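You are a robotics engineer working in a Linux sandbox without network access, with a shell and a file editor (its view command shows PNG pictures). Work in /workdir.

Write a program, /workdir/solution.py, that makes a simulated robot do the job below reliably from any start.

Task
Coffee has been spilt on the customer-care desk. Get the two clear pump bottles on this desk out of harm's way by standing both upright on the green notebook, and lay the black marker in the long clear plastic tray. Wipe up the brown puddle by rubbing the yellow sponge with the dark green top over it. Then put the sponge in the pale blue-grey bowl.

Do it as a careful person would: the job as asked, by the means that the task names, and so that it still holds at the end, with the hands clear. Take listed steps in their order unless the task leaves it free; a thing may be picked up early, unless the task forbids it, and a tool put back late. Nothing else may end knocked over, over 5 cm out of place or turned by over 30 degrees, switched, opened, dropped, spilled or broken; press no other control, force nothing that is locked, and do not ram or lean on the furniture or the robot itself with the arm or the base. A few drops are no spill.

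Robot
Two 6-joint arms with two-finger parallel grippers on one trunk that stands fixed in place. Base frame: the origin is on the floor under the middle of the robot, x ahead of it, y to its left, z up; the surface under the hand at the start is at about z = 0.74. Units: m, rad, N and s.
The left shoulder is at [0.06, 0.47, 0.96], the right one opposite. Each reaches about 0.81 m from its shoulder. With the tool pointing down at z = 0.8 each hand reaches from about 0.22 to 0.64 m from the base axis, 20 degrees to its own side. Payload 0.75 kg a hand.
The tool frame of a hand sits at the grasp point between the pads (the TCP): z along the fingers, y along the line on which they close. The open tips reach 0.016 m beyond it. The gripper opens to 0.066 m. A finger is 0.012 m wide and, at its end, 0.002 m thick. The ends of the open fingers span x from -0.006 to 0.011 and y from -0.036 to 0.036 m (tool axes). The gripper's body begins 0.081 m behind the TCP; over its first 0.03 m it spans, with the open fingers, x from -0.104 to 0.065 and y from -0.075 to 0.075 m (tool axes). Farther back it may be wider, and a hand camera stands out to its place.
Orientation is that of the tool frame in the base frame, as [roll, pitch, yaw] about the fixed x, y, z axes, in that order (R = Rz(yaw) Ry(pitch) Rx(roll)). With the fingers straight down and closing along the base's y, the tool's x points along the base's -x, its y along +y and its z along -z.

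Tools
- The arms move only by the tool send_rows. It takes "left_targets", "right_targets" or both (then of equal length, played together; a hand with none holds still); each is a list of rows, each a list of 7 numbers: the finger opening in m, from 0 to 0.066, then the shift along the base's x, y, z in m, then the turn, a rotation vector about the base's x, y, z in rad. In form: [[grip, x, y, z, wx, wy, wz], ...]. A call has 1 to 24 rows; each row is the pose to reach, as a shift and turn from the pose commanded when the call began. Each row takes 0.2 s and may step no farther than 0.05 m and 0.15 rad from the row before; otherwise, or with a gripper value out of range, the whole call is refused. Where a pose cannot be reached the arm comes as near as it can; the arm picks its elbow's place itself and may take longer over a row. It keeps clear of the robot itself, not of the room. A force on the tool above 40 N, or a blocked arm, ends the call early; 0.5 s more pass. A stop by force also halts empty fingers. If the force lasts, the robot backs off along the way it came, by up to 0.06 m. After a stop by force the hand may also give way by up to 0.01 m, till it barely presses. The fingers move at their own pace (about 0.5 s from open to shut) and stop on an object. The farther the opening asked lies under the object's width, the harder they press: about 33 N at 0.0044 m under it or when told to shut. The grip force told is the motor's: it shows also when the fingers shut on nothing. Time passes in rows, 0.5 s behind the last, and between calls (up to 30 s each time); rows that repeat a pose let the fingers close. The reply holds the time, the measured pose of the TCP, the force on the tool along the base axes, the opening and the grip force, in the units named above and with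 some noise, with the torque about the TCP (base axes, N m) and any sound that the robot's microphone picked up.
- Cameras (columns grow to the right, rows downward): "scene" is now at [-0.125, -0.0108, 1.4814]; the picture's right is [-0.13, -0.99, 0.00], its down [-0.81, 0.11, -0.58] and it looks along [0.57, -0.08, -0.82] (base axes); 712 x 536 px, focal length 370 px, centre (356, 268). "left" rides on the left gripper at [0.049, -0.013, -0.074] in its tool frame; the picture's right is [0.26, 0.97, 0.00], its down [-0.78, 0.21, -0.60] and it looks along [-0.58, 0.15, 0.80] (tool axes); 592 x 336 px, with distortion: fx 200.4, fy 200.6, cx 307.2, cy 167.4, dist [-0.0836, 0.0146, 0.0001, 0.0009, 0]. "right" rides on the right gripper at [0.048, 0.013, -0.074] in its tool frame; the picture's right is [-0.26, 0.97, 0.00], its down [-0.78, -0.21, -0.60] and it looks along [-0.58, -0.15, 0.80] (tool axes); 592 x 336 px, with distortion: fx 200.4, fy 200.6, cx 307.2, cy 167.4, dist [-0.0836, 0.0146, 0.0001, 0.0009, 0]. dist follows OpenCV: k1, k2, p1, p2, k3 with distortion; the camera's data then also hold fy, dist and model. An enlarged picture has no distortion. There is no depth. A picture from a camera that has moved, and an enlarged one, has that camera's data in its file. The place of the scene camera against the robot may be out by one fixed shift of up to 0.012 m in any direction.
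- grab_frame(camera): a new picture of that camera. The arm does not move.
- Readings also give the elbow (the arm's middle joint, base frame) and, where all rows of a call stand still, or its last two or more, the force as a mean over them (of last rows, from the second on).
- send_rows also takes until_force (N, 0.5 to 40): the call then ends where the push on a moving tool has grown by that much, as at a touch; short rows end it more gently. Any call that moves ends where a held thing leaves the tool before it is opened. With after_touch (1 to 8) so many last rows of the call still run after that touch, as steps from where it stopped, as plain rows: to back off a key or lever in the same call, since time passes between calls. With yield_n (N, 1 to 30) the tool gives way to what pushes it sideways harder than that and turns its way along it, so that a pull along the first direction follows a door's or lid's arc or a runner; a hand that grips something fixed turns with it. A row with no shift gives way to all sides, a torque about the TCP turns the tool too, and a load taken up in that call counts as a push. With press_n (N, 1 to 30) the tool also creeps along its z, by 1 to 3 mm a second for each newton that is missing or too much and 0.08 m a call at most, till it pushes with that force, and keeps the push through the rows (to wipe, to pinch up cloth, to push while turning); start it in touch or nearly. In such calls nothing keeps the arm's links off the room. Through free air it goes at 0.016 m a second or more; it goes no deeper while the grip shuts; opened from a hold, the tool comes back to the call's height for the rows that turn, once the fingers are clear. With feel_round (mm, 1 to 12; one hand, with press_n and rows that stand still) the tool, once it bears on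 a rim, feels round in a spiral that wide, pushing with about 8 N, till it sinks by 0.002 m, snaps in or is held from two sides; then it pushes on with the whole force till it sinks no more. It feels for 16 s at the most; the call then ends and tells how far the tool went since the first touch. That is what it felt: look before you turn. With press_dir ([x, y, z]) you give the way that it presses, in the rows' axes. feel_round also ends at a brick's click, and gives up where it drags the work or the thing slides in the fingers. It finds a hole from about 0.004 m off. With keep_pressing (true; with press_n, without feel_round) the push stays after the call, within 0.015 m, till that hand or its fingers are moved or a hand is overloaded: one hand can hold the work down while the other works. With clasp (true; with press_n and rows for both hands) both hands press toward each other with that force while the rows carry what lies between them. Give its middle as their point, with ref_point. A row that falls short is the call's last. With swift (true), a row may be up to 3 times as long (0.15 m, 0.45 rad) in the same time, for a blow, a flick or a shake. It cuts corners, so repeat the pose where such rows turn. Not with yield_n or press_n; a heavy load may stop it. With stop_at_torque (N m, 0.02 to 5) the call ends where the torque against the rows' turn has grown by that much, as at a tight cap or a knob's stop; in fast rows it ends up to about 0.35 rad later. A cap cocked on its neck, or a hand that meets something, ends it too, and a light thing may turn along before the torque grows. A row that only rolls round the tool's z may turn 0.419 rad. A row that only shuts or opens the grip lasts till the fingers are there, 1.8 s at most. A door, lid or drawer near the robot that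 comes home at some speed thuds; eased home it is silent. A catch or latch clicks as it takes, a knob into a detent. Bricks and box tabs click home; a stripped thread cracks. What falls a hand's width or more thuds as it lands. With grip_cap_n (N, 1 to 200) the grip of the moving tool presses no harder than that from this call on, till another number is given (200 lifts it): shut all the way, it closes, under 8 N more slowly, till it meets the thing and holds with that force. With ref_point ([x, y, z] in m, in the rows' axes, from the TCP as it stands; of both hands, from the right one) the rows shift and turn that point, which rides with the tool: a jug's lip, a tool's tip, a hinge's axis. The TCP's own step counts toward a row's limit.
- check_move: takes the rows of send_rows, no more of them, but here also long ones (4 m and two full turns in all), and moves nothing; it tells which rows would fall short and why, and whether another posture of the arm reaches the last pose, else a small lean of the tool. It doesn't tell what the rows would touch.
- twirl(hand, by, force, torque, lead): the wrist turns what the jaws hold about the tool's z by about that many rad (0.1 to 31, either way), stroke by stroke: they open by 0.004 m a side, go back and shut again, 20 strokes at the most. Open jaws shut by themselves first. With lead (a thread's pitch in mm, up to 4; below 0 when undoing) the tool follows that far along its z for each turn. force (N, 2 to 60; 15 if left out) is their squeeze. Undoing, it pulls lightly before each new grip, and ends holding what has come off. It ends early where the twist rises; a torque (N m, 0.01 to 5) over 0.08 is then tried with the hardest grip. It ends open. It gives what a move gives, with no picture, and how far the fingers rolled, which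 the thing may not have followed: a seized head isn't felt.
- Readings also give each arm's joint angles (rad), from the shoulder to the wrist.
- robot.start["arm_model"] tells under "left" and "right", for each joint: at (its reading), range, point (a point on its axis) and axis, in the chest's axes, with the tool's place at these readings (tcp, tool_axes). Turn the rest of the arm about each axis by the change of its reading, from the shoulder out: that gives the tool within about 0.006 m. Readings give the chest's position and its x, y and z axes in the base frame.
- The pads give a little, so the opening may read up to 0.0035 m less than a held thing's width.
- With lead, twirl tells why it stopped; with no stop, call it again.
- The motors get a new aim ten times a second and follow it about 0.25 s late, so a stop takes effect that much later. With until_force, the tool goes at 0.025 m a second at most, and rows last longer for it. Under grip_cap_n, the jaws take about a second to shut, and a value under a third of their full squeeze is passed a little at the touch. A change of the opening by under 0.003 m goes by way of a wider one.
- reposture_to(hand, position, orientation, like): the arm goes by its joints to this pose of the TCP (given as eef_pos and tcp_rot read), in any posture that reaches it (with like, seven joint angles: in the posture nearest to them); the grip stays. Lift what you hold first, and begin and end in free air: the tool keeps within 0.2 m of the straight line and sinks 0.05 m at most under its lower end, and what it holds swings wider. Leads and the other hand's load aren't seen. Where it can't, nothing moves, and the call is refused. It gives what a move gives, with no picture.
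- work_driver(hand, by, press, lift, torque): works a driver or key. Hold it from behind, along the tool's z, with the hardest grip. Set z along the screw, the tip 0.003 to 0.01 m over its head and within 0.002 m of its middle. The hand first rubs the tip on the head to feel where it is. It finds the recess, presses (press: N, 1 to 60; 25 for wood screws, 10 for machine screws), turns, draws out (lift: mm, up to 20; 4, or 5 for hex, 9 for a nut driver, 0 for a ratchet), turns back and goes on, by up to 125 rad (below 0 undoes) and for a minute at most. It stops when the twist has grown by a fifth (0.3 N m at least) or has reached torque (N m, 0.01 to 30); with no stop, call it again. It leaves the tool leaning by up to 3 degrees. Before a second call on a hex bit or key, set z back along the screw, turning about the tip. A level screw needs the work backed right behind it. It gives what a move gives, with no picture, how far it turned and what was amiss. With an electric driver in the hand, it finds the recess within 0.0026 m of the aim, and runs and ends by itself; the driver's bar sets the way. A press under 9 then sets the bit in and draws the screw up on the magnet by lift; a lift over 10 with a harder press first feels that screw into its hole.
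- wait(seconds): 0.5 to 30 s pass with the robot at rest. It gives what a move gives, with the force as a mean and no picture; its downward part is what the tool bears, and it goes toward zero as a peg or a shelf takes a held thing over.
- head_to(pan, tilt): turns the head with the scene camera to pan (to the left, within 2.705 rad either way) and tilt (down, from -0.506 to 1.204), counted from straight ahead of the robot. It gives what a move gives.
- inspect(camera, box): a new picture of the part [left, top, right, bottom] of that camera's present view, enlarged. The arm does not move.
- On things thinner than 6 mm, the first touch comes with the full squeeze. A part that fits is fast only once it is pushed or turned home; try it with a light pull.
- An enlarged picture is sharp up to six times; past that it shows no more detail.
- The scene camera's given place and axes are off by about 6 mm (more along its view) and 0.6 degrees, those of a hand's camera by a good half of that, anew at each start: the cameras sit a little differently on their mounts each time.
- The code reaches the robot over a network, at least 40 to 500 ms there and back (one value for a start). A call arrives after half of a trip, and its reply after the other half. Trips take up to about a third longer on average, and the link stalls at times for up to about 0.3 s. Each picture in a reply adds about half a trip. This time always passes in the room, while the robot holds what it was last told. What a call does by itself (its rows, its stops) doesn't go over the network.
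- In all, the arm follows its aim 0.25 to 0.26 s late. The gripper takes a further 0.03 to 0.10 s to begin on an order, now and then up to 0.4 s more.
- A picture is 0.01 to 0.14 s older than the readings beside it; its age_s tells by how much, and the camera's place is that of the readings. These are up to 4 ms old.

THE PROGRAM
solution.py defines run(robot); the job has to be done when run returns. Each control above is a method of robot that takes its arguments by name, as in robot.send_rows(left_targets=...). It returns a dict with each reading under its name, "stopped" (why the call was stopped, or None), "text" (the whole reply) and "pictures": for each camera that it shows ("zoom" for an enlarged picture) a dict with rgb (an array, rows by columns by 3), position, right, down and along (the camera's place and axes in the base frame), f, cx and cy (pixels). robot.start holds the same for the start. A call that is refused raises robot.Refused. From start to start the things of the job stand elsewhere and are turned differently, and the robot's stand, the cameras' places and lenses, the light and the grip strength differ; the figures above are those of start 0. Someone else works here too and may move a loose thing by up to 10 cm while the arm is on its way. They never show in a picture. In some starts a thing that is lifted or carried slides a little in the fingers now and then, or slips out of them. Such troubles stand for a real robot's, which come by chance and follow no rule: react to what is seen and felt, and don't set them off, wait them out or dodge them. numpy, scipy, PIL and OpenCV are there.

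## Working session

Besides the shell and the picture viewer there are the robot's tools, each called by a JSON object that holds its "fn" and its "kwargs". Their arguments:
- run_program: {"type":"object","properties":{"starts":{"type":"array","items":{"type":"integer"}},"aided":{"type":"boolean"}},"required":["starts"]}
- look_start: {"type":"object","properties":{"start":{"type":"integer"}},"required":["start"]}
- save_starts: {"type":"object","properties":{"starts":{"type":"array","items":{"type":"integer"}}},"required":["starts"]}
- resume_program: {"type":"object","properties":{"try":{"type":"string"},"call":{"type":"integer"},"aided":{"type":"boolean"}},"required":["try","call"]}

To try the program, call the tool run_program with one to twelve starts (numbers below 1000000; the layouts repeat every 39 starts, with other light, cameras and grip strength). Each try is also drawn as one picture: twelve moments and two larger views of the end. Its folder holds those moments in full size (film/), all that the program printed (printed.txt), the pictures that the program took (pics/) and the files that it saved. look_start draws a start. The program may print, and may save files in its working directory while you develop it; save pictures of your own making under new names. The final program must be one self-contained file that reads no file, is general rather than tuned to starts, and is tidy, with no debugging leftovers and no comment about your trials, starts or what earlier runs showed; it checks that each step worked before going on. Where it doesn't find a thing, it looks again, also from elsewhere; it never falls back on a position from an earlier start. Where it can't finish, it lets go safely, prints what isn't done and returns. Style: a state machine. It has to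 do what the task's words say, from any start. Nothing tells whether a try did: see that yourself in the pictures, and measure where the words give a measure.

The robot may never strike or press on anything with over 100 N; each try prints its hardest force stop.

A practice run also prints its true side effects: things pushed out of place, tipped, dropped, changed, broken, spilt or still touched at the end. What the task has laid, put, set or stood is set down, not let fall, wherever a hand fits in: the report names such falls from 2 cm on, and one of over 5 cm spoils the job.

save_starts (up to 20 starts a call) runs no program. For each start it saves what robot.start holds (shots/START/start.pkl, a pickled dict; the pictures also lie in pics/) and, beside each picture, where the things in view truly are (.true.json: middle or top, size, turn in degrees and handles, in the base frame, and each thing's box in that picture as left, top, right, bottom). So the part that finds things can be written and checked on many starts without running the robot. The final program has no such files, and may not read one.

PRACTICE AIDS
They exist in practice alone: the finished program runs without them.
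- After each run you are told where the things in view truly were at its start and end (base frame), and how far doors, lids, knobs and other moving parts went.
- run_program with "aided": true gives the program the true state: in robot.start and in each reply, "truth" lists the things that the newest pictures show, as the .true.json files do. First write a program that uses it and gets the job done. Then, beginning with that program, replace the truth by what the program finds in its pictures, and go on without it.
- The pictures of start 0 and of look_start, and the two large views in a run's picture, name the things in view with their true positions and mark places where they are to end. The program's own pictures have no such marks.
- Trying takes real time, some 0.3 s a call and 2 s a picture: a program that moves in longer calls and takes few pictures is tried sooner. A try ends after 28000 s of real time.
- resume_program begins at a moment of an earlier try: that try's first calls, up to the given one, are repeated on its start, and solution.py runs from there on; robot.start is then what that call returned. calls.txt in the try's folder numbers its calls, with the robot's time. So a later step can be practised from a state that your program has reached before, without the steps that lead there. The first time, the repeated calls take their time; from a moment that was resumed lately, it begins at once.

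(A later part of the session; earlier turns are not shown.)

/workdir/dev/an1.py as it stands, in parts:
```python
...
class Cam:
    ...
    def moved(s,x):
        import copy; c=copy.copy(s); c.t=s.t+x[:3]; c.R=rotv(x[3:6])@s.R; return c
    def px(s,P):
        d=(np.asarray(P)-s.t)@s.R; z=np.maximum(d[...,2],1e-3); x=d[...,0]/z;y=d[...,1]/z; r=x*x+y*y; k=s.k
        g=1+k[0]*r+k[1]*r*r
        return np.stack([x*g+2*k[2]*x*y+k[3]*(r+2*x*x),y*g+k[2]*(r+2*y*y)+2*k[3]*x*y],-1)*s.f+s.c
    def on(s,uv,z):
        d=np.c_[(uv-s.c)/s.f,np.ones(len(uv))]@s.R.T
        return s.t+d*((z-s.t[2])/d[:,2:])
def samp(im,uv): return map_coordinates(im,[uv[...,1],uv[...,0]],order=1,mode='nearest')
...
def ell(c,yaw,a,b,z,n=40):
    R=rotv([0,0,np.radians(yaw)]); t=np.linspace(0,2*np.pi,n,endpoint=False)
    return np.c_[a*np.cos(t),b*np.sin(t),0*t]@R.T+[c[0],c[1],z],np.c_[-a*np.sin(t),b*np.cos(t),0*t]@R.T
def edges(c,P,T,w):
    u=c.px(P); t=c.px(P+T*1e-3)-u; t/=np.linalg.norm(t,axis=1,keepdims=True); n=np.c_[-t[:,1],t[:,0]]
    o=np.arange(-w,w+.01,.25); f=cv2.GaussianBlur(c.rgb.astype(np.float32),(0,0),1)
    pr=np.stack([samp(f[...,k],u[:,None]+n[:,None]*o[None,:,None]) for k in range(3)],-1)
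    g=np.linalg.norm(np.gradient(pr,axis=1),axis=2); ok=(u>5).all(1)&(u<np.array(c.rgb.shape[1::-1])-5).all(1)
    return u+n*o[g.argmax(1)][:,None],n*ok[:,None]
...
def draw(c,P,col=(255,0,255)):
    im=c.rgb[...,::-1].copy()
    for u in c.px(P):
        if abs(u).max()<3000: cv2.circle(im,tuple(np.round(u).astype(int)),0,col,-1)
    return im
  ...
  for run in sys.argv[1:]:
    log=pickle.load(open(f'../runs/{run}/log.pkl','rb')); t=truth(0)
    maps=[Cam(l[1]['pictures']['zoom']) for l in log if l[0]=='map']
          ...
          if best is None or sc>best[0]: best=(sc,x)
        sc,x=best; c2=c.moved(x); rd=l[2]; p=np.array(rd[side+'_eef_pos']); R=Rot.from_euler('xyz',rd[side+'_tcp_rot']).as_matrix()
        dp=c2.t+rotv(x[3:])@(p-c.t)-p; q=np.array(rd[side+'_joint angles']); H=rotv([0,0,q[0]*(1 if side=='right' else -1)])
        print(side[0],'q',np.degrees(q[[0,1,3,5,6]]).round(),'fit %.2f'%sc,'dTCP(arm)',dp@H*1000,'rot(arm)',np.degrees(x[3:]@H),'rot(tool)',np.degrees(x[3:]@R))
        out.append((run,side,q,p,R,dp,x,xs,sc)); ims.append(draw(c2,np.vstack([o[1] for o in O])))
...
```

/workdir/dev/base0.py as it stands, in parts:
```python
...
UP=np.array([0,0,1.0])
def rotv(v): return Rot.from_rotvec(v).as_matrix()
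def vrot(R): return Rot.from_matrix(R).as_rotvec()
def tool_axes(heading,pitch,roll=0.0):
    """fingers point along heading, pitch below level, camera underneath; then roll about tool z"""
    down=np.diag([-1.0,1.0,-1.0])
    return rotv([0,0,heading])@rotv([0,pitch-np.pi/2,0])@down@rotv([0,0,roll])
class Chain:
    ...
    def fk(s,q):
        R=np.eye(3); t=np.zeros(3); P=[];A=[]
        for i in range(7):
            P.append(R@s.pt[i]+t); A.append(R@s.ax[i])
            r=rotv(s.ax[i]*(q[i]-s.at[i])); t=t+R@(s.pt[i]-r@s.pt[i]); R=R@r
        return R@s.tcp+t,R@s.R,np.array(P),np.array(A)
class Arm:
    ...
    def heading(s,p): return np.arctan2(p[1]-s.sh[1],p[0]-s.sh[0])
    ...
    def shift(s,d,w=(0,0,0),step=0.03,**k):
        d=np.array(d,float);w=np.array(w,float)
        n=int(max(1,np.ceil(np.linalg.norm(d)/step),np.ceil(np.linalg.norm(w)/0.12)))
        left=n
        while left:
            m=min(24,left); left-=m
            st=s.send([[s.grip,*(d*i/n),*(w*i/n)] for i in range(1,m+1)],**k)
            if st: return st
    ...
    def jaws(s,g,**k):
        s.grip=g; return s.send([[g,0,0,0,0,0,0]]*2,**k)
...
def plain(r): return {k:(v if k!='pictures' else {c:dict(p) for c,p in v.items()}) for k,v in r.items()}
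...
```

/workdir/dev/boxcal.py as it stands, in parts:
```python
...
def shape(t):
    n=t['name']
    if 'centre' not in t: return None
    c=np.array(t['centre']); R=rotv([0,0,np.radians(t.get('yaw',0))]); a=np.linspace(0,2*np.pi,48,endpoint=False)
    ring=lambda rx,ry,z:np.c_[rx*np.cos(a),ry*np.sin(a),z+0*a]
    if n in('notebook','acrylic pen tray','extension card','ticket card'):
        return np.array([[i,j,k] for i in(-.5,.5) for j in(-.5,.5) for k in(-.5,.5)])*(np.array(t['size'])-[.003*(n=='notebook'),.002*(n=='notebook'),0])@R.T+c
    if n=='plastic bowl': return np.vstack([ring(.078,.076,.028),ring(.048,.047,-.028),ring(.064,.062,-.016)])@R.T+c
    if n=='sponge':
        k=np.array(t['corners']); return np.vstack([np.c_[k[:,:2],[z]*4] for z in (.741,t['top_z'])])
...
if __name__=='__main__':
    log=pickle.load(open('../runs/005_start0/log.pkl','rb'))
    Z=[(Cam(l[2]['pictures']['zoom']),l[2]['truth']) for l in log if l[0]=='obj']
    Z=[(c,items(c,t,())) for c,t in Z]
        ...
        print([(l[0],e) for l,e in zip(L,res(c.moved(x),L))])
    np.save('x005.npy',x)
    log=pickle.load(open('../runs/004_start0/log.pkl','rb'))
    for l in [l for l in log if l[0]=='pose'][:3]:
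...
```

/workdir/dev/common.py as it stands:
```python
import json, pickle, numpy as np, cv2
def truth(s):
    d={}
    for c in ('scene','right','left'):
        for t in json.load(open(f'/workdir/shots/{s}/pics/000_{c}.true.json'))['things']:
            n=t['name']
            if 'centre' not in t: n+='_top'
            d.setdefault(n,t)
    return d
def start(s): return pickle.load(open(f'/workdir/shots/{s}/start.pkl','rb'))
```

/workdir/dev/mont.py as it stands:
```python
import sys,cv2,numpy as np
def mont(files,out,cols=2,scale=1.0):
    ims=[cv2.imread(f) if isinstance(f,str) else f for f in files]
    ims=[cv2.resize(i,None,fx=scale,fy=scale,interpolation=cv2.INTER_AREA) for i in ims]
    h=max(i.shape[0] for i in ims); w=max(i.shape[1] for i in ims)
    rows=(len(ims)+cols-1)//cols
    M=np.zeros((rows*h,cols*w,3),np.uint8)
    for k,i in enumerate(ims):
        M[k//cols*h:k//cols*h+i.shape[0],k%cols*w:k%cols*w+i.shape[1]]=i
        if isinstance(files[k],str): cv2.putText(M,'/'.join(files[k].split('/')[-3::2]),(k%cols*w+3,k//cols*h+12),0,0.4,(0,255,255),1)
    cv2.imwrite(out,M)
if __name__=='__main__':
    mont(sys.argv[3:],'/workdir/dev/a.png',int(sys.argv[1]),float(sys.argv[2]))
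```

View /workdir/dev/a.png

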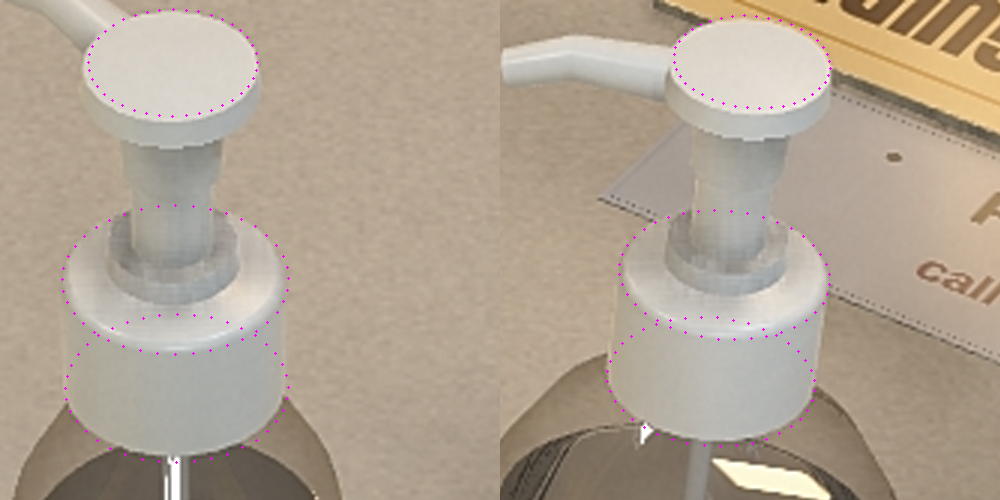

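```bash
cd /workdir/dev; cat > an4.py <<'E'
from boxcal import *
from an1 import rect,ell,edges,draw,samp,masks
from mont import mont
import sys
log=pickle.load(open('../runs/005_start0/log.pkl','rb')); t=truth(0); x5=np.load('x005.npy')
Z={l[1]:Cam(l[2]['pictures']['zoom']).moved(x5) for l in log if l[0]=='obj'}
def rrect(c,yaw,a,b,r,z):
    P=[]
    for k,(i,j) in enumerate(((1,1),(-1,1),(-1,-1),(1,-1))):
        for u in np.linspace(0,np.pi/2,5)+k*np.pi/2: P.append([i*(a/2-r)+r*np.cos(u),j*(b/2-r)+r*np.sin(u),0])
    return np.array(P)@rotv([0,0,np.radians(yaw)]).T+[c[0],c[1],z]
def sil(c,P,hull=True,n=50):
    if ((P-c.t)@c.R)[:,2].min()<0.02: return np.zeros((0,3)),np.zeros((0,3))
    d=(P-c.t)@c.R; u=(d[:,:2]/d[:,2:]).astype(np.float32)
    if hull: P=P[cv2.convexHull(u*1000,returnPoints=False)[:,0]]
    Q=np.vstack([P,P[:1]]); s=np.r_[0,np.cumsum(np.linalg.norm(np.diff(Q,axis=0),axis=1))]; k=np.linspace(0,s[-1],n,endpoint=False)
    f=lambda k:np.stack([np.interp(k%s[-1],s,Q[:,i]) for i in range(3)],1)
    return f(k),(f(k+.001)-f(k-.001))*500
c=Z['puddle']; m=c.rgb[...,2]<0.45*np.median(c.rgb[...,2]); m&=c.rgb[...,0]>1.6*c.rgb[...,2]
k=max(cv2.findContours(cv2.morphologyEx(m.astype(np.uint8),cv2.MORPH_CLOSE,np.ones((9,9))),0,1)[0],key=lambda k:cv2.pointPolygonTest(k,(356,230),True))[::5,0]
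b=t['plastic bowl']; a=np.linspace(0,2*np.pi,24)
cyl=lambda y,r,x,z:np.c_[x+r*np.cos(a),y+0*a,z+r*np.sin(a)]
B=[(np.vstack([rrect([.371,.111],45,.21,.149,.004,z) for z in(.741,.7515)]),1),(np.vstack([rrect([.285,-.076],-12,.09,.06,.007,z) for z in(.742,.771)]),1),(c.on(k,.7405),0),(ell(b['centre'],b['yaw'],.078,.076,.7955)[0],0),
(rrect([.56,.21],-94,.127,.076,1e-4,.74),1),(np.vstack([cyl(-.23,.008,.48,.7485),cyl(-.347,.01,.479,.75)]),1),(rrect([.4025,-.38],0,.215,.058,1e-4,.788),1)]
B+=[(np.vstack([ell(h,0,.016,.016,h[2]-d)[0] for d in(.038,.057)]),1) for h in([.643,-.13,.953],[.547,.009,.961])]
old=pickle.load(open('an1.pkl','rb')); out=[];ims=[];i=0
for run in ('004_start0','004_start39','004_start78'):
    log=pickle.load(open(f'../runs/{run}/log.pkl','rb')); poses=[l for l in log if l[0]=='pose']; print(run)
    for side in ('left','right'):
      L=[l for l in poses if l[1]==side]
      fm=np.max([l[3]['pictures'][side]['rgb'].max(2) for l in L],0)<110; fm=cv2.dilate(fm.astype(np.uint8),np.ones((13,13))).astype(float)
      for l in L:
        c=Cam(l[3]['pictures'][side]); x=old[i][6].copy(); i+=1; best=None
        rd=l[2]; p=np.array(rd[side+'_eef_pos']); R=Rot.from_euler('xyz',rd[side+'_tcp_rot']).as_matrix()
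        for ws in ((8,6,5,4,3,3,2,2),(4,4,3,3,2,2),(14,10,8,6,4,3,2,2)):
          x=old[i-1][6].copy()
          for w in ws:
            S=[sil(c.moved(x),P,h,50 if j<7 else 12) for j,(P,h) in enumerate(B)]; P=np.vstack([s[0] for s in S]);T=np.vstack([s[1] for s in S])
            d=(P-c.t)@c.R; v=(np.hypot(d[:,0],d[:,1])<1.9*d[:,2])&(samp(fm,c.moved(x).px(P))<.01); P=P[v];T=T[v]
            e,n=edges(c.moved(x),P,T,w); v=n.any(1); P,e,n=P[v],e[v],n[v]
            r=least_squares(lambda x:np.r_[((c.moved(x).px(P)-e)*n).sum(1),x[:3]*30],x,loss='cauchy',f_scale=w/4); x=r.x
          sc=np.mean(abs(r.fun)<.7)
          if best is None or sc>best[0]: best=(sc,x,P,np.sqrt(np.diag(np.linalg.inv(r.jac.T@r.jac))))
        sc,x,P,sd=best; c2=c.moved(x)
        dp=c2.t+rotv(x[3:])@(p-c.t)-p; q=np.array(rd[side+'_joint angles']); H=rotv([0,0,q[0]*(1 if side=='right' else -1)])
        print(side[0],'q',np.degrees(q[[0,1,3,5,6]]).astype(int),'fit %.2f sd %.1f'%(sc,np.degrees(sd[3:]).max()),'dTCP',dp@H*1000,'rot(arm)',np.degrees(x[3:]@H),'(tool)',np.degrees(x[3:]@R))
        out.append((run,side,q,p,R,dp,x,sd,sc)); ims.append(draw(c2,P))
pickle.dump(out,open('an4.pkl','wb')); mont(ims[1:18:2],'a.png',3,0.9)
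E
python3 an4.py
```

```text
004_start0
l q [ 43  -3 115  68   1] fit 0.69 sd 0.3 dTCP [ 2.7  3.4 -3.7] rot(arm) [-1.4  0.8  0.6] (tool) [ 1.4  0.9 -0.5]
l q [59 28 76 74  0] fit 0.73 sd 0.2 dTCP [ 1.7  5.4 -4.2] rot(arm) [-1.5  0.7  0.3] (tool) [ 1.5  0.7 -0.3]
l q [60 28 75 76 60] fit 0.55 sd 0.3 dTCP [-4.5  4.  -6.7] rot(arm) [-0.4  0.1  0.3] (tool) [ 0.1  0.4 -0.2]
l q [ 60  28  75  76 141] fit 0.79 sd 4.1 dTCP [  2.2   2.1 -10.9] rot(arm) [-0.7  3.3  0.6] (tool) [-2.7 -2.1 -0.5]
l q [65 46 60 66 -1] fit 0.61 sd 0.3 dTCP [ 4.6  5.7 -8.3] rot(arm) [-1.6  0.2  0.6] (tool) [ 1.5  0.1 -0.8]
l q [ 48 -10 131  27   0] fit 0.69 sd 0.2 dTCP [ 6.8  4.  -3.4] rot(arm) [-0.6  0.9  0.8] (tool) [ 0.1  0.9 -1. ]
l q [ 63  35  75  24 173] fit 0.48 sd 0.4 dTCP [  7.4 -15.4 -23.9] rot(arm) [ 5.7  5.1 -0.6] (tool) [ 2.8 -5.5  4.5]
r q [ 37   2 107  69   0] fit 0.62 sd 0.2 dTCP [ 0.3 -0.6  4. ] rot(arm) [-1.3  0.5  1.8] (tool) [ 1.3  0.5 -1.8]
r q [58 23 84 72  0] fit 0.54 sd 0.2 dTCP [-2.1  0.6 -3.8] rot(arm) [-2.6 -0.5  2.4] (tool) [ 2.6 -0.5 -2.4]
r q [58 23 84 72 59] fit 0.55 sd 0.2 dTCP [-0.8  1.2 -0.9] rot(arm) [-1.5  0.4  1.9] (tool) [ 1.1 -1.1 -1.9]
r q [ 57  24  83  74 -60] fit 0.56 sd 0.4 dTCP [-1.1  3.9 -8. ] rot(arm) [-3.3 -1.2  2. ] (tool) [ 2.6  2.3 -1.9]
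r q [ 58  24  83  73 140] fit 0.66 sd 0.4 dTCP [ 3.5  3.2 -3.1] rot(arm) [-1.6  0.7  2. ] (tool) [-0.9 -1.6 -2. ]
r q [48 39 69 71  0] fit 0.61 sd 0.3 dTCP [-1.3 -5.4 -3.1] rot(arm) [-0.2 -0.5  3.2] (tool) [ 0.2 -0.5 -3.2]
r q [ 24  27  84  70 -70] fit 0.68 sd 0.3 dTCP [ 2.8 -1.4  3.2] rot(arm) [-1.1  0.   2.4] (tool) [ 0.3  1.1 -2.4]
r q [55 18 94 43  2] fit 0.67 sd 0.3 dTCP [-2.6 -5.  -3.2] rot(arm) [-1.1 -0.4  2.9] (tool) [-0.1 -0.5 -3.1]
r q [ 58  19 102  13 174] fit 0.59 sd 0.4 dTCP [4.6 6.2 0.8] rot(arm) [-2.7  0.7  1.8] (tool) [-0.6 -0.7 -3.1]
r q [ 64  40  65  29 172] fit 0.52 sd 0.5 dTCP [-9.4 13.9 -8. ] rot(arm) [-5.6 -1.6  2.7] (tool) [-2.4  1.4 -5.8]
r q [ 46  -6 135  22  -7] fit 0.57 sd 0.2 dTCP [-0.9 -2.6 -2.1] rot(arm) [-1.7 -0.3  2.5] (tool) [ 0.2 -0.2 -3. ]
004_start39
l q [ 43  -4 116  68   0] fit 0.63 sd 0.6 dTCP [ 2.3 -3.   3.9] rot(arm) [-0.4  1.2  0.9] (tool) [ 0.4  1.2 -0.9]
l q [60 28 75 75  0] fit 0.72 sd 0.2 dTCP [-2.5  1.3  2.3] rot(arm) [-1.1  0.7  0.3] (tool) [ 1.1  0.7 -0.3]
l q [60 28 75 75 59] fit 0.55 sd 0.4 dTCP [-3.2 -0.5 -1. ] rot(arm) [-0.1  0.4  0.2] (tool) [-0.3  0.3 -0.2]
l q [ 60  28  76  75 140] fit 0.85 sd 6.3 dTCP [ 0.7  9.2 -0.7] rot(arm) [-2.8  1.6  0.4] (tool) [-3.1  0.5 -0.3]
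l q [65 46 60 66  0] fit 0.61 sd 0.3 dTCP [-0.3  1.8 -3.3] rot(arm) [-1.1  0.2  0.6] (tool) [ 1.   0.2 -0.8]
l q [ 48  -9 131  27   0] fit 0.61 sd 0.2 dTCP [0.1 0.4 0.4] rot(arm) [-0.3  0.9  1.1] (tool) [-0.3  0.9 -1.1]
l q [ 63  35  75  25 173] fit 0.60 sd 0.4 dTCP [-4.8  8.  -1.7] rot(arm) [-1.   0.6  0.2] (tool) [-0.7 -0.5 -0.8]
r q [ 36   3 107  69   0] fit 0.52 sd 0.2 dTCP [-1.1  2.7  4.1] rot(arm) [-1.3  0.   1.5] (tool) [ 1.3  0.  -1.5]
r q [57 23 84 72  0] fit 0.56 sd 0.3 dTCP [-1.2  5.  -1. ] rot(arm) [-2.7 -0.4  1.8] (tool) [ 2.7 -0.4 -1.8]
r q [58 23 84 72 60] fit 0.58 sd 0.2 dTCP [3.6 3.  2.3] rot(arm) [-1.2  0.3  1.4] (tool) [ 0.8 -1.  -1.4]
r q [ 57  24  82  74 -60] fit 0.62 sd 0.4 dTCP [-3.4  5.5 -4.9] rot(arm) [-3.3 -1.   1.6] (tool) [ 2.5  2.4 -1.5]
r q [ 58  24  83  72 140] fit 0.64 sd 0.4 dTCP [ 7.8 -0.8  0.9] rot(arm) [-1.2  0.5  1.4] (tool) [-0.6 -1.1 -1.4]
r q [48 39 68 72  0] fit 0.60 sd 0.2 dTCP [-0.7 -1.5  0.7] rot(arm) [-0.1 -0.3  2.4] (tool) [ 0.2 -0.3 -2.4]
r q [ 24  27  84  70 -70] fit 0.64 sd 0.3 dTCP [ 0.9 -0.5  5.7] rot(arm) [-1.1  0.3  1.9] (tool) [ 0.1  1.2 -1.9]
r q [55 18 95 42  2] fit 0.65 sd 0.3 dTCP [-3.1 -1.7 -1.2] rot(arm) [-0.9 -0.4  2.5] (tool) [-0.2 -0.5 -2.7]
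r q [ 58  19 102  13 171] fit 0.61 sd 0.4 dTCP [4.4 4.  4. ] rot(arm) [-2.9  0.5  1.3] (tool) [-1.1 -0.6 -3. ]
r q [ 64  40  65  29 172] fit 0.54 sd 0.4 dTCP [-8.4  4.8  2.4] rot(arm) [-3.3 -1.9  2. ] (tool) [-1.4  1.8 -3.7]
r q [ 47  -6 135  22  -6] fit 0.64 sd 0.2 dTCP [-2.1  0.6  0.5] rot(arm) [-1.4 -0.2  2.1] (tool) [ 0.2 -0.1 -2.5]
004_start78
l q [ 43  -3 116  67   1] fit 0.67 sd 0.4 dTCP [ 0.8 -2.4  1.3] rot(arm) [-0.7  0.6  1.1] (tool) [ 0.6  0.6 -1.1]
l q [59 28 76 74  0] fit 0.72 sd 0.2 dTCP [0.  1.3 2.4] rot(arm) [-1.2  0.7  0.6] (tool) [ 1.2  0.6 -0.6]
l q [60 28 75 76 60] fit 0.54 sd 0.2 dTCP [-2.4  1.7  0.3] rot(arm) [-0.5  0.7  0.5] (tool) [-0.4  0.8 -0.5]
l q [ 60  28  75  77 141] fit 0.82 sd 7.1 dTCP [-0.   9.9  0.1] rot(arm) [-3.5  2.3  0.7] (tool) [-4.2  0.5 -0.5]
l q [65 46 60 65 -1] fit 0.60 sd 0.3 dTCP [ 2.8  2.1 -2.4] rot(arm) [-1.5  0.2  1. ] (tool) [ 1.3  0.1 -1.2]
l q [ 48 -10 131  28   0] fit 0.69 sd 0.3 dTCP [2.  0.2 1.9] rot(arm) [-0.6  0.9  1.3] (tool) [-0.1  0.9 -1.5]
l q [ 63  35  75  25 175] fit 0.55 sd 0.4 dTCP [-3.8  2.6 -3.3] rot(arm) [-1.3  1.2  1.2] (tool) [-0.3 -1.2 -1.7]
r q [ 37   2 108  69   0] fit 0.54 sd 0.2 dTCP [-1.8  1.2  1.5] rot(arm) [-1.6  0.3  1.8] (tool) [ 1.5  0.3 -1.8]
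r q [58 23 84 72  0] fit 0.55 sd 0.3 dTCP [-1.3  3.1 -2.9] rot(arm) [-2.6  0.   2.1] (tool) [ 2.6  0.  -2.1]
r q [58 23 83 72 60] fit 0.57 sd 0.3 dTCP [ -7.3   4.3 -11.6] rot(arm) [-2.6 -2.3  2.1] (tool) [-0.7 -3.4 -2. ]
r q [ 58  23  83  73 -60] fit 0.57 sd 0.3 dTCP [-7.   4.6 -7.7] rot(arm) [-2.9 -2.5  1.4] (tool) [ 3.6  1.3 -1.3]
r q [ 58  23  83  72 140] fit 0.64 sd 0.4 dTCP [ 4.2  2.  -2. ] rot(arm) [-1.1  0.7  1.7] (tool) [-0.4 -1.2 -1.7]
r q [48 39 69 72  0] fit 0.59 sd 0.2 dTCP [-1.1 -2.4 -2.2] rot(arm) [-0.3 -0.   2.8] (tool) [ 0.4  0.  -2.7]
r q [ 24  27  84  70 -70] fit 0.70 sd 0.3 dTCP [-0.4  0.1  3.3] rot(arm) [-1.5 -0.1  2.1] (tool) [ 0.6  1.4 -2.1]
r q [55 18 94 43  2] fit 0.63 sd 0.3 dTCP [-2.4 -1.2 -2. ] rot(arm) [-1.3  0.1  2.5] (tool) [ 0.2  0.  -2.8]
r q [ 58  20 101  13 174] fit 0.60 sd 0.4 dTCP [1.5 4.9 0.3] rot(arm) [-2.4  0.   1.9] (tool) [-0.4 -0.  -3. ]
r q [ 64  41  64  29 172] fit 0.60 sd 0.5 dTCP [-8.3 11.3 -4.4] rot(arm) [-4.5 -1.6  2.5] (tool) [-1.8  1.4 -4.9]
r q [ 46  -5 134  22  -6] fit 0.63 sd 0.2 dTCP [-1.6 -0.6 -1.5] rot(arm) [-1.6  0.1  2.3] (tool) [ 0.3  0.2 -2.8]
```

```bash
cd /workdir/dev; cat > e3.py <<'E'
def run(robot):
    a=Arm(robot,'right'); log=[]
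    cmd=[a.p.copy(),a.R.copy()]
    def go(n,p,R=None,**k):
        R=cmd[1] if R is None else R; p=np.array(p,float)
        st=a.shift(p-cmd[0],vrot(R@cmd[1].T),**k); cmd[:]=p,R
        log.append((n,p,R,plain(a.r)))
        if st: cmd[:]=a.p,a.R
    def wait(s):
        a.r=robot.wait(seconds=s); log.append(('wait',*cmd,plain(a.r)))
    go('zero',cmd[0])
    for p,pi in (([0.42,-0.08,0.86],90),([0.36,0.15,0.93],45),([0.35,-0.3,0.95],90)):
        p=np.array(p); R=tool_axes(a.heading(p),np.radians(pi))
        go('big',p+[0,0,.04],R); wait(1); go('zero',cmd[0]); go('down',p,step=0.01); wait(1)
        h=a.heading(p); rad=np.array([np.cos(h),np.sin(h),0]); lat=np.cross(UP,rad)
        for n,d in (('lat',lat),('rad',rad),('z',UP)):
            for s in (2,2,2,-2,-2,-2,-10,10):
                go(f'{n}{s}',cmd[0]+d*s/1000)
    rs=np.random.RandomState(0)
    for i in range(25):
        h=rs.uniform(0.9,1.15); pi=rs.uniform(35,90); z=rs.uniform(0.87,0.98)
        r=rs.uniform(0.35,0.55)+0.2*np.cos(np.radians(pi))
        go('rnd',[0.06+r*np.cos(h),-0.47+r*np.sin(h),z],tool_axes(h,np.radians(pi)),step=rs.choice([.01,.03]))
    p=np.array([0.43,-0.15,0.86]); go('big',p,tool_axes(a.heading(p),np.pi/2)); a.jaws(0.01); p=np.array([0.47,-0.16,0.80]); go('big',p)
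    for f in (3,6,10):
        go(f'touch{f}',p-[0,0,0.07],until_force=f,step=0.005); wait(.5); go('up',p)
    for i in range(14): go('step',cmd[0]-[0,0,.005])
    go('up',p)
    pickle.dump((plain(robot.start),log),open('log.pkl','wb'))
E
cat base0.py e3.py > ../solution.py
```

```text
(no output)
```

{"fn": "run_program", "kwargs": {"starts": [0]}}

```text
start 0: the program ran to its end; ended at 165 s after 140 calls; force stops 0; side effects: sponge was laid on the spill, not wiped over it; picture: runs/006_start0/film.png
truly, at the start (base frame, m): front sanitizer bottle middle [0.547, 0.009, 0.835], turned 172.0 degrees; notebook middle [0.369, 0.113, 0.746], turned -45.0 degrees; back sanitizer bottle middle [0.643, -0.13, 0.831], turned 67.0 degrees; marker middle [0.48, -0.283, 0.749], turned -180.0 degrees; acrylic pen tray top [0.402, -0.38, 0.743], turned 180.0 degrees; sponge middle [0.285, -0.076, 0.756]; plastic bowl middle [0.342, -0.224, 0.768], turned -165.0 degrees; mug middle [0.59, 0.68, 0.787], turned 20.0 degrees; front sanitizer bottle pump middle [0.55, 0.011, 0.95], slid to -0.0 (shut 0.0, open 0.013); back sanitizer bottle pump middle [0.644, -0.126, 0.942], slid to -0.0 (shut 0.0, open 0.013); acrylic pen tray middle [0.402, -0.38, 0.764], turned 180.0 degrees; marker cap middle [0.479, -0.331, 0.75], turned -180.0 degrees; coaching phone speaker key middle [0.641, 0.781, 0.78], slid to 0.0 (shut 0.0, open 0.002); coaching phone mute key middle [0.659, 0.781, 0.801], slid to 0.0 (shut 0.0, open 0.002); coaching phone hold key middle [0.677, 0.781, 0.823], slid to 0.0 (shut 0.0, open 0.002); coaching phone hash key middle [0.641, 0.815, 0.78], slid to 0.0 (shut 0.0, open 0.002)
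truly, at the end (base frame, m): front sanitizer bottle middle [0.547, 0.009, 0.835], turned 172.0 degrees; notebook middle [0.369, 0.113, 0.746], turned -45.0 degrees; back sanitizer bottle middle [0.643, -0.13, 0.831], turned 67.0 degrees; marker middle [0.48, -0.283, 0.749], turned -180.0 degrees; acrylic pen tray top [0.402, -0.38, 0.743], turned 180.0 degrees; sponge middle [0.285, -0.076, 0.756]; plastic bowl middle [0.342, -0.224, 0.768], turned -165.0 degrees; marker cap middle [0.479, -0.331, 0.75], turned -180.0 degrees; escape key middle [0.644, -0.302, 0.759], slid to 0.0 (shut 0.0, open 0.003); acrylic pen tray middle [0.402, -0.38, 0.764], turned 180.0 degrees; tick key middle [0.632, -0.32, 0.758], slid to 0.0 (shut 0.0, open 0.003); tab key middle [0.625, -0.339, 0.757], slid to 0.0 (shut 0.0, open 0.003); back sanitizer bottle pump middle [0.644, -0.126, 0.942], slid to -0.0 (shut 0.0, open 0.013); caps key middle [0.616, -0.356, 0.756], slid to 0.0 (shut 0.0, open 0.003); one key middle [0.647, -0.331, 0.758], slid to 0.0 (shut 0.0, open 0.003); plastic fork middle [0.686, -0.262, 0.744], turned 138.0 degrees
truly, parts that move: front sanitizer bottle pump slides from 0 (shut) to 13 (open) mm: -0 at the start, -0 to -0 on the way, -0 at the end; back sanitizer bottle pump slides from 0 (shut) to 13 (open) mm: -0 at the start, -0 to -0 on the way, -0 at the end; coaching phone speaker key slides from 0 (shut) to 2 (open) mm: 0 at the start, 0 to 0 on the way, 0 at the end; coaching phone mute key slides from 0 (shut) to 2 (open) mm: 0 at the start, 0 to 0 on the way, 0 at the end; coaching phone hold key slides from 0 (shut) to 2 (open) mm: 0 at the start, 0 to 0 on the way, 0 at the end; coaching phone hash key slides from 0 (shut) to 2 (open) mm: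 0 at the start, 0 to 0 on the way, 0 at the end; escape key slides from 0 (shut) to 3 (open) mm: 0 at the start, 0 to 0 on the way, 0 at the end; tick key slides from 0 (shut) to 3 (open) mm: 0 at the start, 0 to 0 on the way, 0 at the end
STOP stopped in row 6 (right hand): the force on the tool changed by as much as was asked; the commanded pose now lies on the row's line, as far along as the tool got
STOP stopped in row 8 (right hand): the force on the tool changed by as much as was asked; the commanded pose now lies on the row's line, as far along as the tool got
STOP stopped in row 15 (right hand): the force on the tool changed by as much as was asked; the commanded pose now lies on the row's line, as far along as the tool got
```

```bash
cd /workdir/dev; cat > an5.py <<'E'
from base0 import *
np.set_printoptions(precision=1,suppress=True,linewidth=200)
st,log=pickle.load(open('../runs/006_start0/log.pkl','rb')); ch=Chain(st,'right')
for i,(n,p,R,r) in enumerate(log):
    q=np.array(r['right_joint angles']); m=np.array(r['right_eef_pos']); M=Rot.from_euler('xyz',r['right_tcp_rot']).as_matrix()
    qc=least_squares(lambda x:np.r_[ch.fk(x)[0]-p,vrot(ch.fk(x)[1]@R.T)*.2,x[2]],q).x; H=rotv([0,0,q[0]])
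    if i<59 or i>=100: print(f'{n:7s}',(m-p)@H*1000,'dq',((q-qc)*1000)[[0,1,3,4,5,6]].round().astype(int),'F',(np.array(r['right_ft_force'])@H).round().astype(int), m[2] if i>112 else '')
print((ch.fk(q)[0]-m)*1000)
E
python3 an5.py
```

```text
zero    [0.1 0.2 0.1] dq [ 0  1  0  2  0 -1] F [-3  0 -3] 
big     [-6.  -0.2  0. ] dq [ -3 -17  31   9  -4  -1] F [-24   0  -3] 
wait    [-4.5 -0.2 -0.1] dq [ -3 -13  25   9  -4  -2] F [-22   0  -1] 
zero    [-4.3 -0.2  0. ] dq [ -3 -13  24   9  -4  -2] F [-22   0  -2] 
down    [-0.5  0.4  5. ] dq [ -3 -10   2   9   3  -2] F [6 0 5] 
wait    [-0.5  0.2  3.5] dq [-3 -8  4  9  2 -4] F [4 0 6] 
lat2    [-1.1 -0.4  3.2] dq [-3 -8  5  9  2 -8] F [7 0 6] 
lat2    [-1.1 -0.6  2.8] dq [ -4  -8   5   9   2 -10] F [2 0 5] 
lat2    [-1.  -1.6  2.5] dq [ -6  -8   5   9   2 -13] F [-4  0  4] 
lat-2   [-1.   0.6  2.3] dq [-2 -8  5 10  2 -9] F [ 2 -1  5] 
lat-2   [-1.4  1.2  2.2] dq [-2 -7  7 10  2 -5] F [1 0 3] 
lat-2   [-1.4  1.3  1.9] dq [-1 -7  7 10  2 -4] F [2 1 4] 
lat-10  [-1.4  1.1  1.3] dq [-1 -7  8 10  0 -6] F [6 0 5] 
lat10   [-1.5 -1.6  1.2] dq [ -6  -7   7  10   0 -15] F [5 0 4] 
rad2    [-4.  -1.5  0.3] dq [ -6 -13  22  10  -6 -13] F [-22  -1   0] 
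rad2    [-3.8 -1.7 -1. ] dq [ -6 -10  20  10  -6 -13] F [-25   0   0] 
rad2    [-4.8 -1.4 -0.3] dq [ -6 -15  27  10  -6 -13] F [-25  -1  -1] 
rad-2   [-2.6 -1.1 -0.2] dq [ -5  -5  10  10   3 -11] F [5 0 3] 
rad-2   [-2.8 -1.3 -4.2] dq [ -5   3  10  10  -1 -11] F [14  0  3] 
rad-2   [-2.1 -1.  -6.4] dq [ -5  11   2  10   2 -11] F [16  0  2] 
rad-10  [ -5.6  -1.2 -18.3] dq [ -5  31  10  10  -1 -13] F [25  1 -4] 
rad10   [-6.3 -0.8 -4.6] dq [ -5  -8  32  10 -11 -11] F [-20   0  -2] 
z2      [-5.5 -1.  -4.6] dq [ -5  -6  28  10  -9 -11] F [-21   0  -2] 
z2      [-5.7 -0.8 -6. ] dq [ -5  -3  29  10 -12 -11] F [-22   0  -2] 
z2      [-5.5 -0.9 -6.4] dq [ -5  -1  25  10  -8 -11] F [-20   0  -4] 
z-2     [-5.3 -0.8 -4.1] dq [ -5  -3  22  10  -1 -11] F [-10  -1   0] 
z-2     [-4.4 -0.7 -1.8] dq [ -5  -6  17  10   0 -11] F [-8  0  2] 
z-2     [-3.5 -0.8 -0.2] dq [ -5  -8  14  10   0 -11] F [-6  0  3] 
z-10    [-1.7 -0.7  4.2] dq [ -5 -13  12  10  -1 -11] F [ 6 -1  6] 
z10     [-4.9 -0.6 -5.9] dq [ -5  -1  25  10 -11 -11] F [-11  -1  -2] 
big     [-4.1 -1.6 -6.9] dq [ -6  -4  20  21   5 -16] F [-27  -1  -3] 
wait    [-2.6 -1.6 -4.9] dq [ -6   0  11  21   5 -16] F [-26   0  -3] 
zero    [-2.4 -1.5 -4.7] dq [ -6   0  10  21   5 -16] F [-24   0  -3] 
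down    [-0.9 -1.   2.5] dq [ -5  -4   2  21   4 -18] F [ 6 -1  6] 
wait    [-1.3 -1.   1.5] dq [ -5  -4   4  21   4 -22] F [6 1 5] 
lat2    [-1.4 -1.9  0.3] dq [ -7  -4   6  24   2 -27] F [ 0 -1  6] 
lat2    [-1.3 -1.6  0. ] dq [ -7  -5   6  25   2 -26] F [ 8 -2  7] 
lat2    [-1.4 -1.3 -0.4] dq [ -5  -4   8  24   0 -26] F [ 8 -1  7] 
lat-2   [-1.5  0.9 -1.1] dq [ -2  -4   9  19  -1 -19] F [7 0 6] 
lat-2   [-1.7  1.5 -1.4] dq [ -2  -3   9  19  -1 -18] F [8 0 5] 
lat-2   [-1.7  1.9 -2. ] dq [  1  -3   9  17  -1 -16] F [5 0 4] 
lat-10  [-1.7  1.  -2.2] dq [ -2  -4  11  19  -2 -19] F [-3  0  4] 
lat10   [-2.1 -1.5 -2.9] dq [ -6  -3  13  24  -3 -27] F [9 0 6] 
rad2    [-3.9 -1.4 -6.1] dq [ -5  -6  25  23  -8 -25] F [-29  -1  -1] 
rad2    [-3.3 -1.5 -5.2] dq [ -5  -6  22  23  -5 -25] F [-29  -1  -2] 
rad2    [-4.4 -1.  -5.6] dq [ -5  -8  29  21  -8 -23] F [-29  -2  -2] 
rad-2   [-2.3 -1.  -5.6] dq [ -5   1  10  21   0 -23] F [10 -1  4] 
rad-2   [-1.3 -1.  -8.4] dq [ -5  10   1  21   3 -23] F [14  0  3] 
rad-2   [ -1.4  -1.1 -15.4] dq [ -5  20   4  21   0 -25] F [20  1  2] 
rad-10  [ -2.2  -1.  -30. ] dq [ -5  44   4  24  -3 -25] F [29  1 -2] 
rad10   [ -4.7  -0.9 -11. ] dq [ -5  -1  34  24 -15 -25] F [-23  -1  -2] 
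z2      [-3.8 -0.9 -9.8] dq [ -5   0  26  24 -12 -25] F [-25   1  -3] 
z2      [ -3.4  -0.7 -10.1] dq [ -5   2  25  24 -12 -23] F [-26   0  -3] 
z2      [ -3.4  -0.8 -12. ] dq [ -5   4  26  24 -16 -23] F [-16   0  -2] 
z-2     [-3.4 -0.8 -9.9] dq [ -5   2  23  24 -11 -25] F [-7  1  1] 
z-2     [-2.9 -0.7 -7.5] dq [ -5   0  19  24  -8 -25] F [-2  0  3] 
z-2     [-2.3 -0.7 -5.1] dq [ -5  -1  16  24  -7 -25] F [3 0 3] 
z-10    [-1.9 -0.7  0.8] dq [ -5  -9  15  24  -8 -25] F [6 0 6] 
z10     [ -4.1  -0.8 -11.9] dq [ -5   1  34  24 -19 -25] F [-18   1  -2] 
rnd     [  0.6   1.3 -16.4] dq [ -3  34  -4  66  -1 -69] F [18  0 -3] 
rnd     [-4.1 -1.5 -1.5] dq [ -7 -11  24  12 -12 -11] F [-20  -1  -2] 
rnd     [-5.6  0.6 -5.8] dq [ -5  -5  23  42   1 -39] F [-22   2   1] 
rnd     [ -2.8  -2.3 -16.1] dq [ -9  13  29  12 -15 -15] F [-14  -1  -8] 
rnd     [-0.6 -0.5 -8.8] dq [ -8  20  -1  19   3 -22] F [17 -1  0] 
rnd     [-6.  -0.2 -3.5] dq [ -5 -11  25  21  -1 -20] F [-20   0   0] 
rnd     [ -2.7   1.1 -23.5] dq [ -2  35   5  59   2 -62] F [22  0 -4] 
rnd     [ 1.2  0.1 -6.2] dq [ -6  19  -2  14  -2 -15] F [17  1  0] 
rnd     [-6.9  2.  -1.8] dq [ -1 -13  28  17  -3 -15] F [-19   0   0] 
rnd     [ -0.9   2.1 -12.1] dq [ -1  26  -6  30  12 -30] F [17  1 -2] 
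rnd     [-6.3  1.9 -1.2] dq [ -2 -21  39  17 -19 -18] F [-19   1  -1] 
rnd     [-3.2 -1.9 -3.3] dq [ -6  -8  25  12 -15 -11] F [-25   0  -3] 
rnd     [  1.    1.4 -18.4] dq [-1 37 -6  9 -8 -8] F [26  1 -1] 
big     [ -3.5   1.8 -11.7] dq [-1 26 -4 12  9 -8] F [21  0 -3] 0.8483
big     [-6.7  2.1  0.3] dq [  0 -16  32  12  -8  -6] F [-19   1   4] 0.8003
touch3  [-6.3  1.1 52.9] dq [  -2 -115   24   12  104   -7] F [-15   1  -1] 0.7829
wait    [ 0.  -0.3  0.2] dq [ 1  1 -1 -1  3  1] F [-4  1 -2] 0.7831
up      [-2.4 -0.2 -5.9] dq [-1 11  3 -1 -3  2] F [-11   0  -4] 0.7941
touch6  [ 4.2 -1.2 51.6] dq [ -2 -98  -5  -2  85   0] F [-1  0 -1] 0.7816
wait    [ 0.1 -0.1  0.1] dq [ 0  0 -1  0  0 -1] F [-2  0 -2] 0.7817
up      [ -0.1  -1.2 -10. ] dq [ -2  26 -13   0  -1  -3] F [22 -1 -7] 0.79
touch10 [ 5.1 -0.8 27.4] dq [ -1 -54   2  -1  29  -1] F [4 0 2] 0.7574
wait    [0. 0. 0.] dq [ 1  0  1 -2 -2  1] F [3 1 0] 0.7574
up      [ -1.   -0.9 -12.4] dq [-1 28 -8 -1 -6 -2] F [22 -1 -6] 0.7876
step    [-1.4 -0.7 -7.3] dq [-1 20 -9 -1  6 -2] F [20 -1 -4] 0.7877
step    [ 0.6 -0.4 -2.6] dq [-1 11 -9 -1  3 -2] F [16 -1 -2] 0.7874
step    [ 1.1 -0.3  1.2] dq [-1  2 -6 -1  3 -2] F [14 -1  0] 0.7862
step    [ 2.5 -0.4  6.1] dq [-1 -7 -7 -1  5 -2] F [ 2 -1  5] 0.7861
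step    [ 4.  -0.1  9.7] dq [ -1 -16  -8  -1   7  -1] F [1 1 5] 0.7847
step    [ 3.9 -0.3  9.3] dq [ -1 -14  -7  -1   6  -1] F [1 0 5] 0.7793
step    [ 3.3 -0.2  9.1] dq [ -1 -14  -7  -2  10  -1] F [-4 -1  5] 0.7741
step    [ 4.  -0.2  9. ] dq [ -1 -14  -7  -2   7  -1] F [-2  1  5] 0.769
step    [ 3.9 -0.1  9.3] dq [  1 -13  -7  -2   6  -1] F [-1  1  5] 0.7643
step    [ 3.7 -0.   8.8] dq [  1 -13  -7  -2   8  -1] F [-2  1  5] 0.7588
step    [ 3.9 -0.1 12.5] dq [  1 -21  -6  -2  11   0] F [-5  0 11] 0.7575
step    [ 4.  -0.1 17.4] dq [ -1 -32  -5  -2  20   0] F [-9  1 17] 0.7574
step    [ 4.1 -0.2 22.2] dq [ -1 -42  -4  -2  29   0] F [-6  0 24] 0.7572
step    [ 4.2 -0.3 27.2] dq [ -1 -53   0  -2  38   0] F [-13  -1  30] 0.7572
up      [ -5.1  -0.4 -16.4] dq [-1 33 -1 -1  1 -2] F [-4  0 -8] 0.7836
[-0.2 -0.5 -0.5]
```

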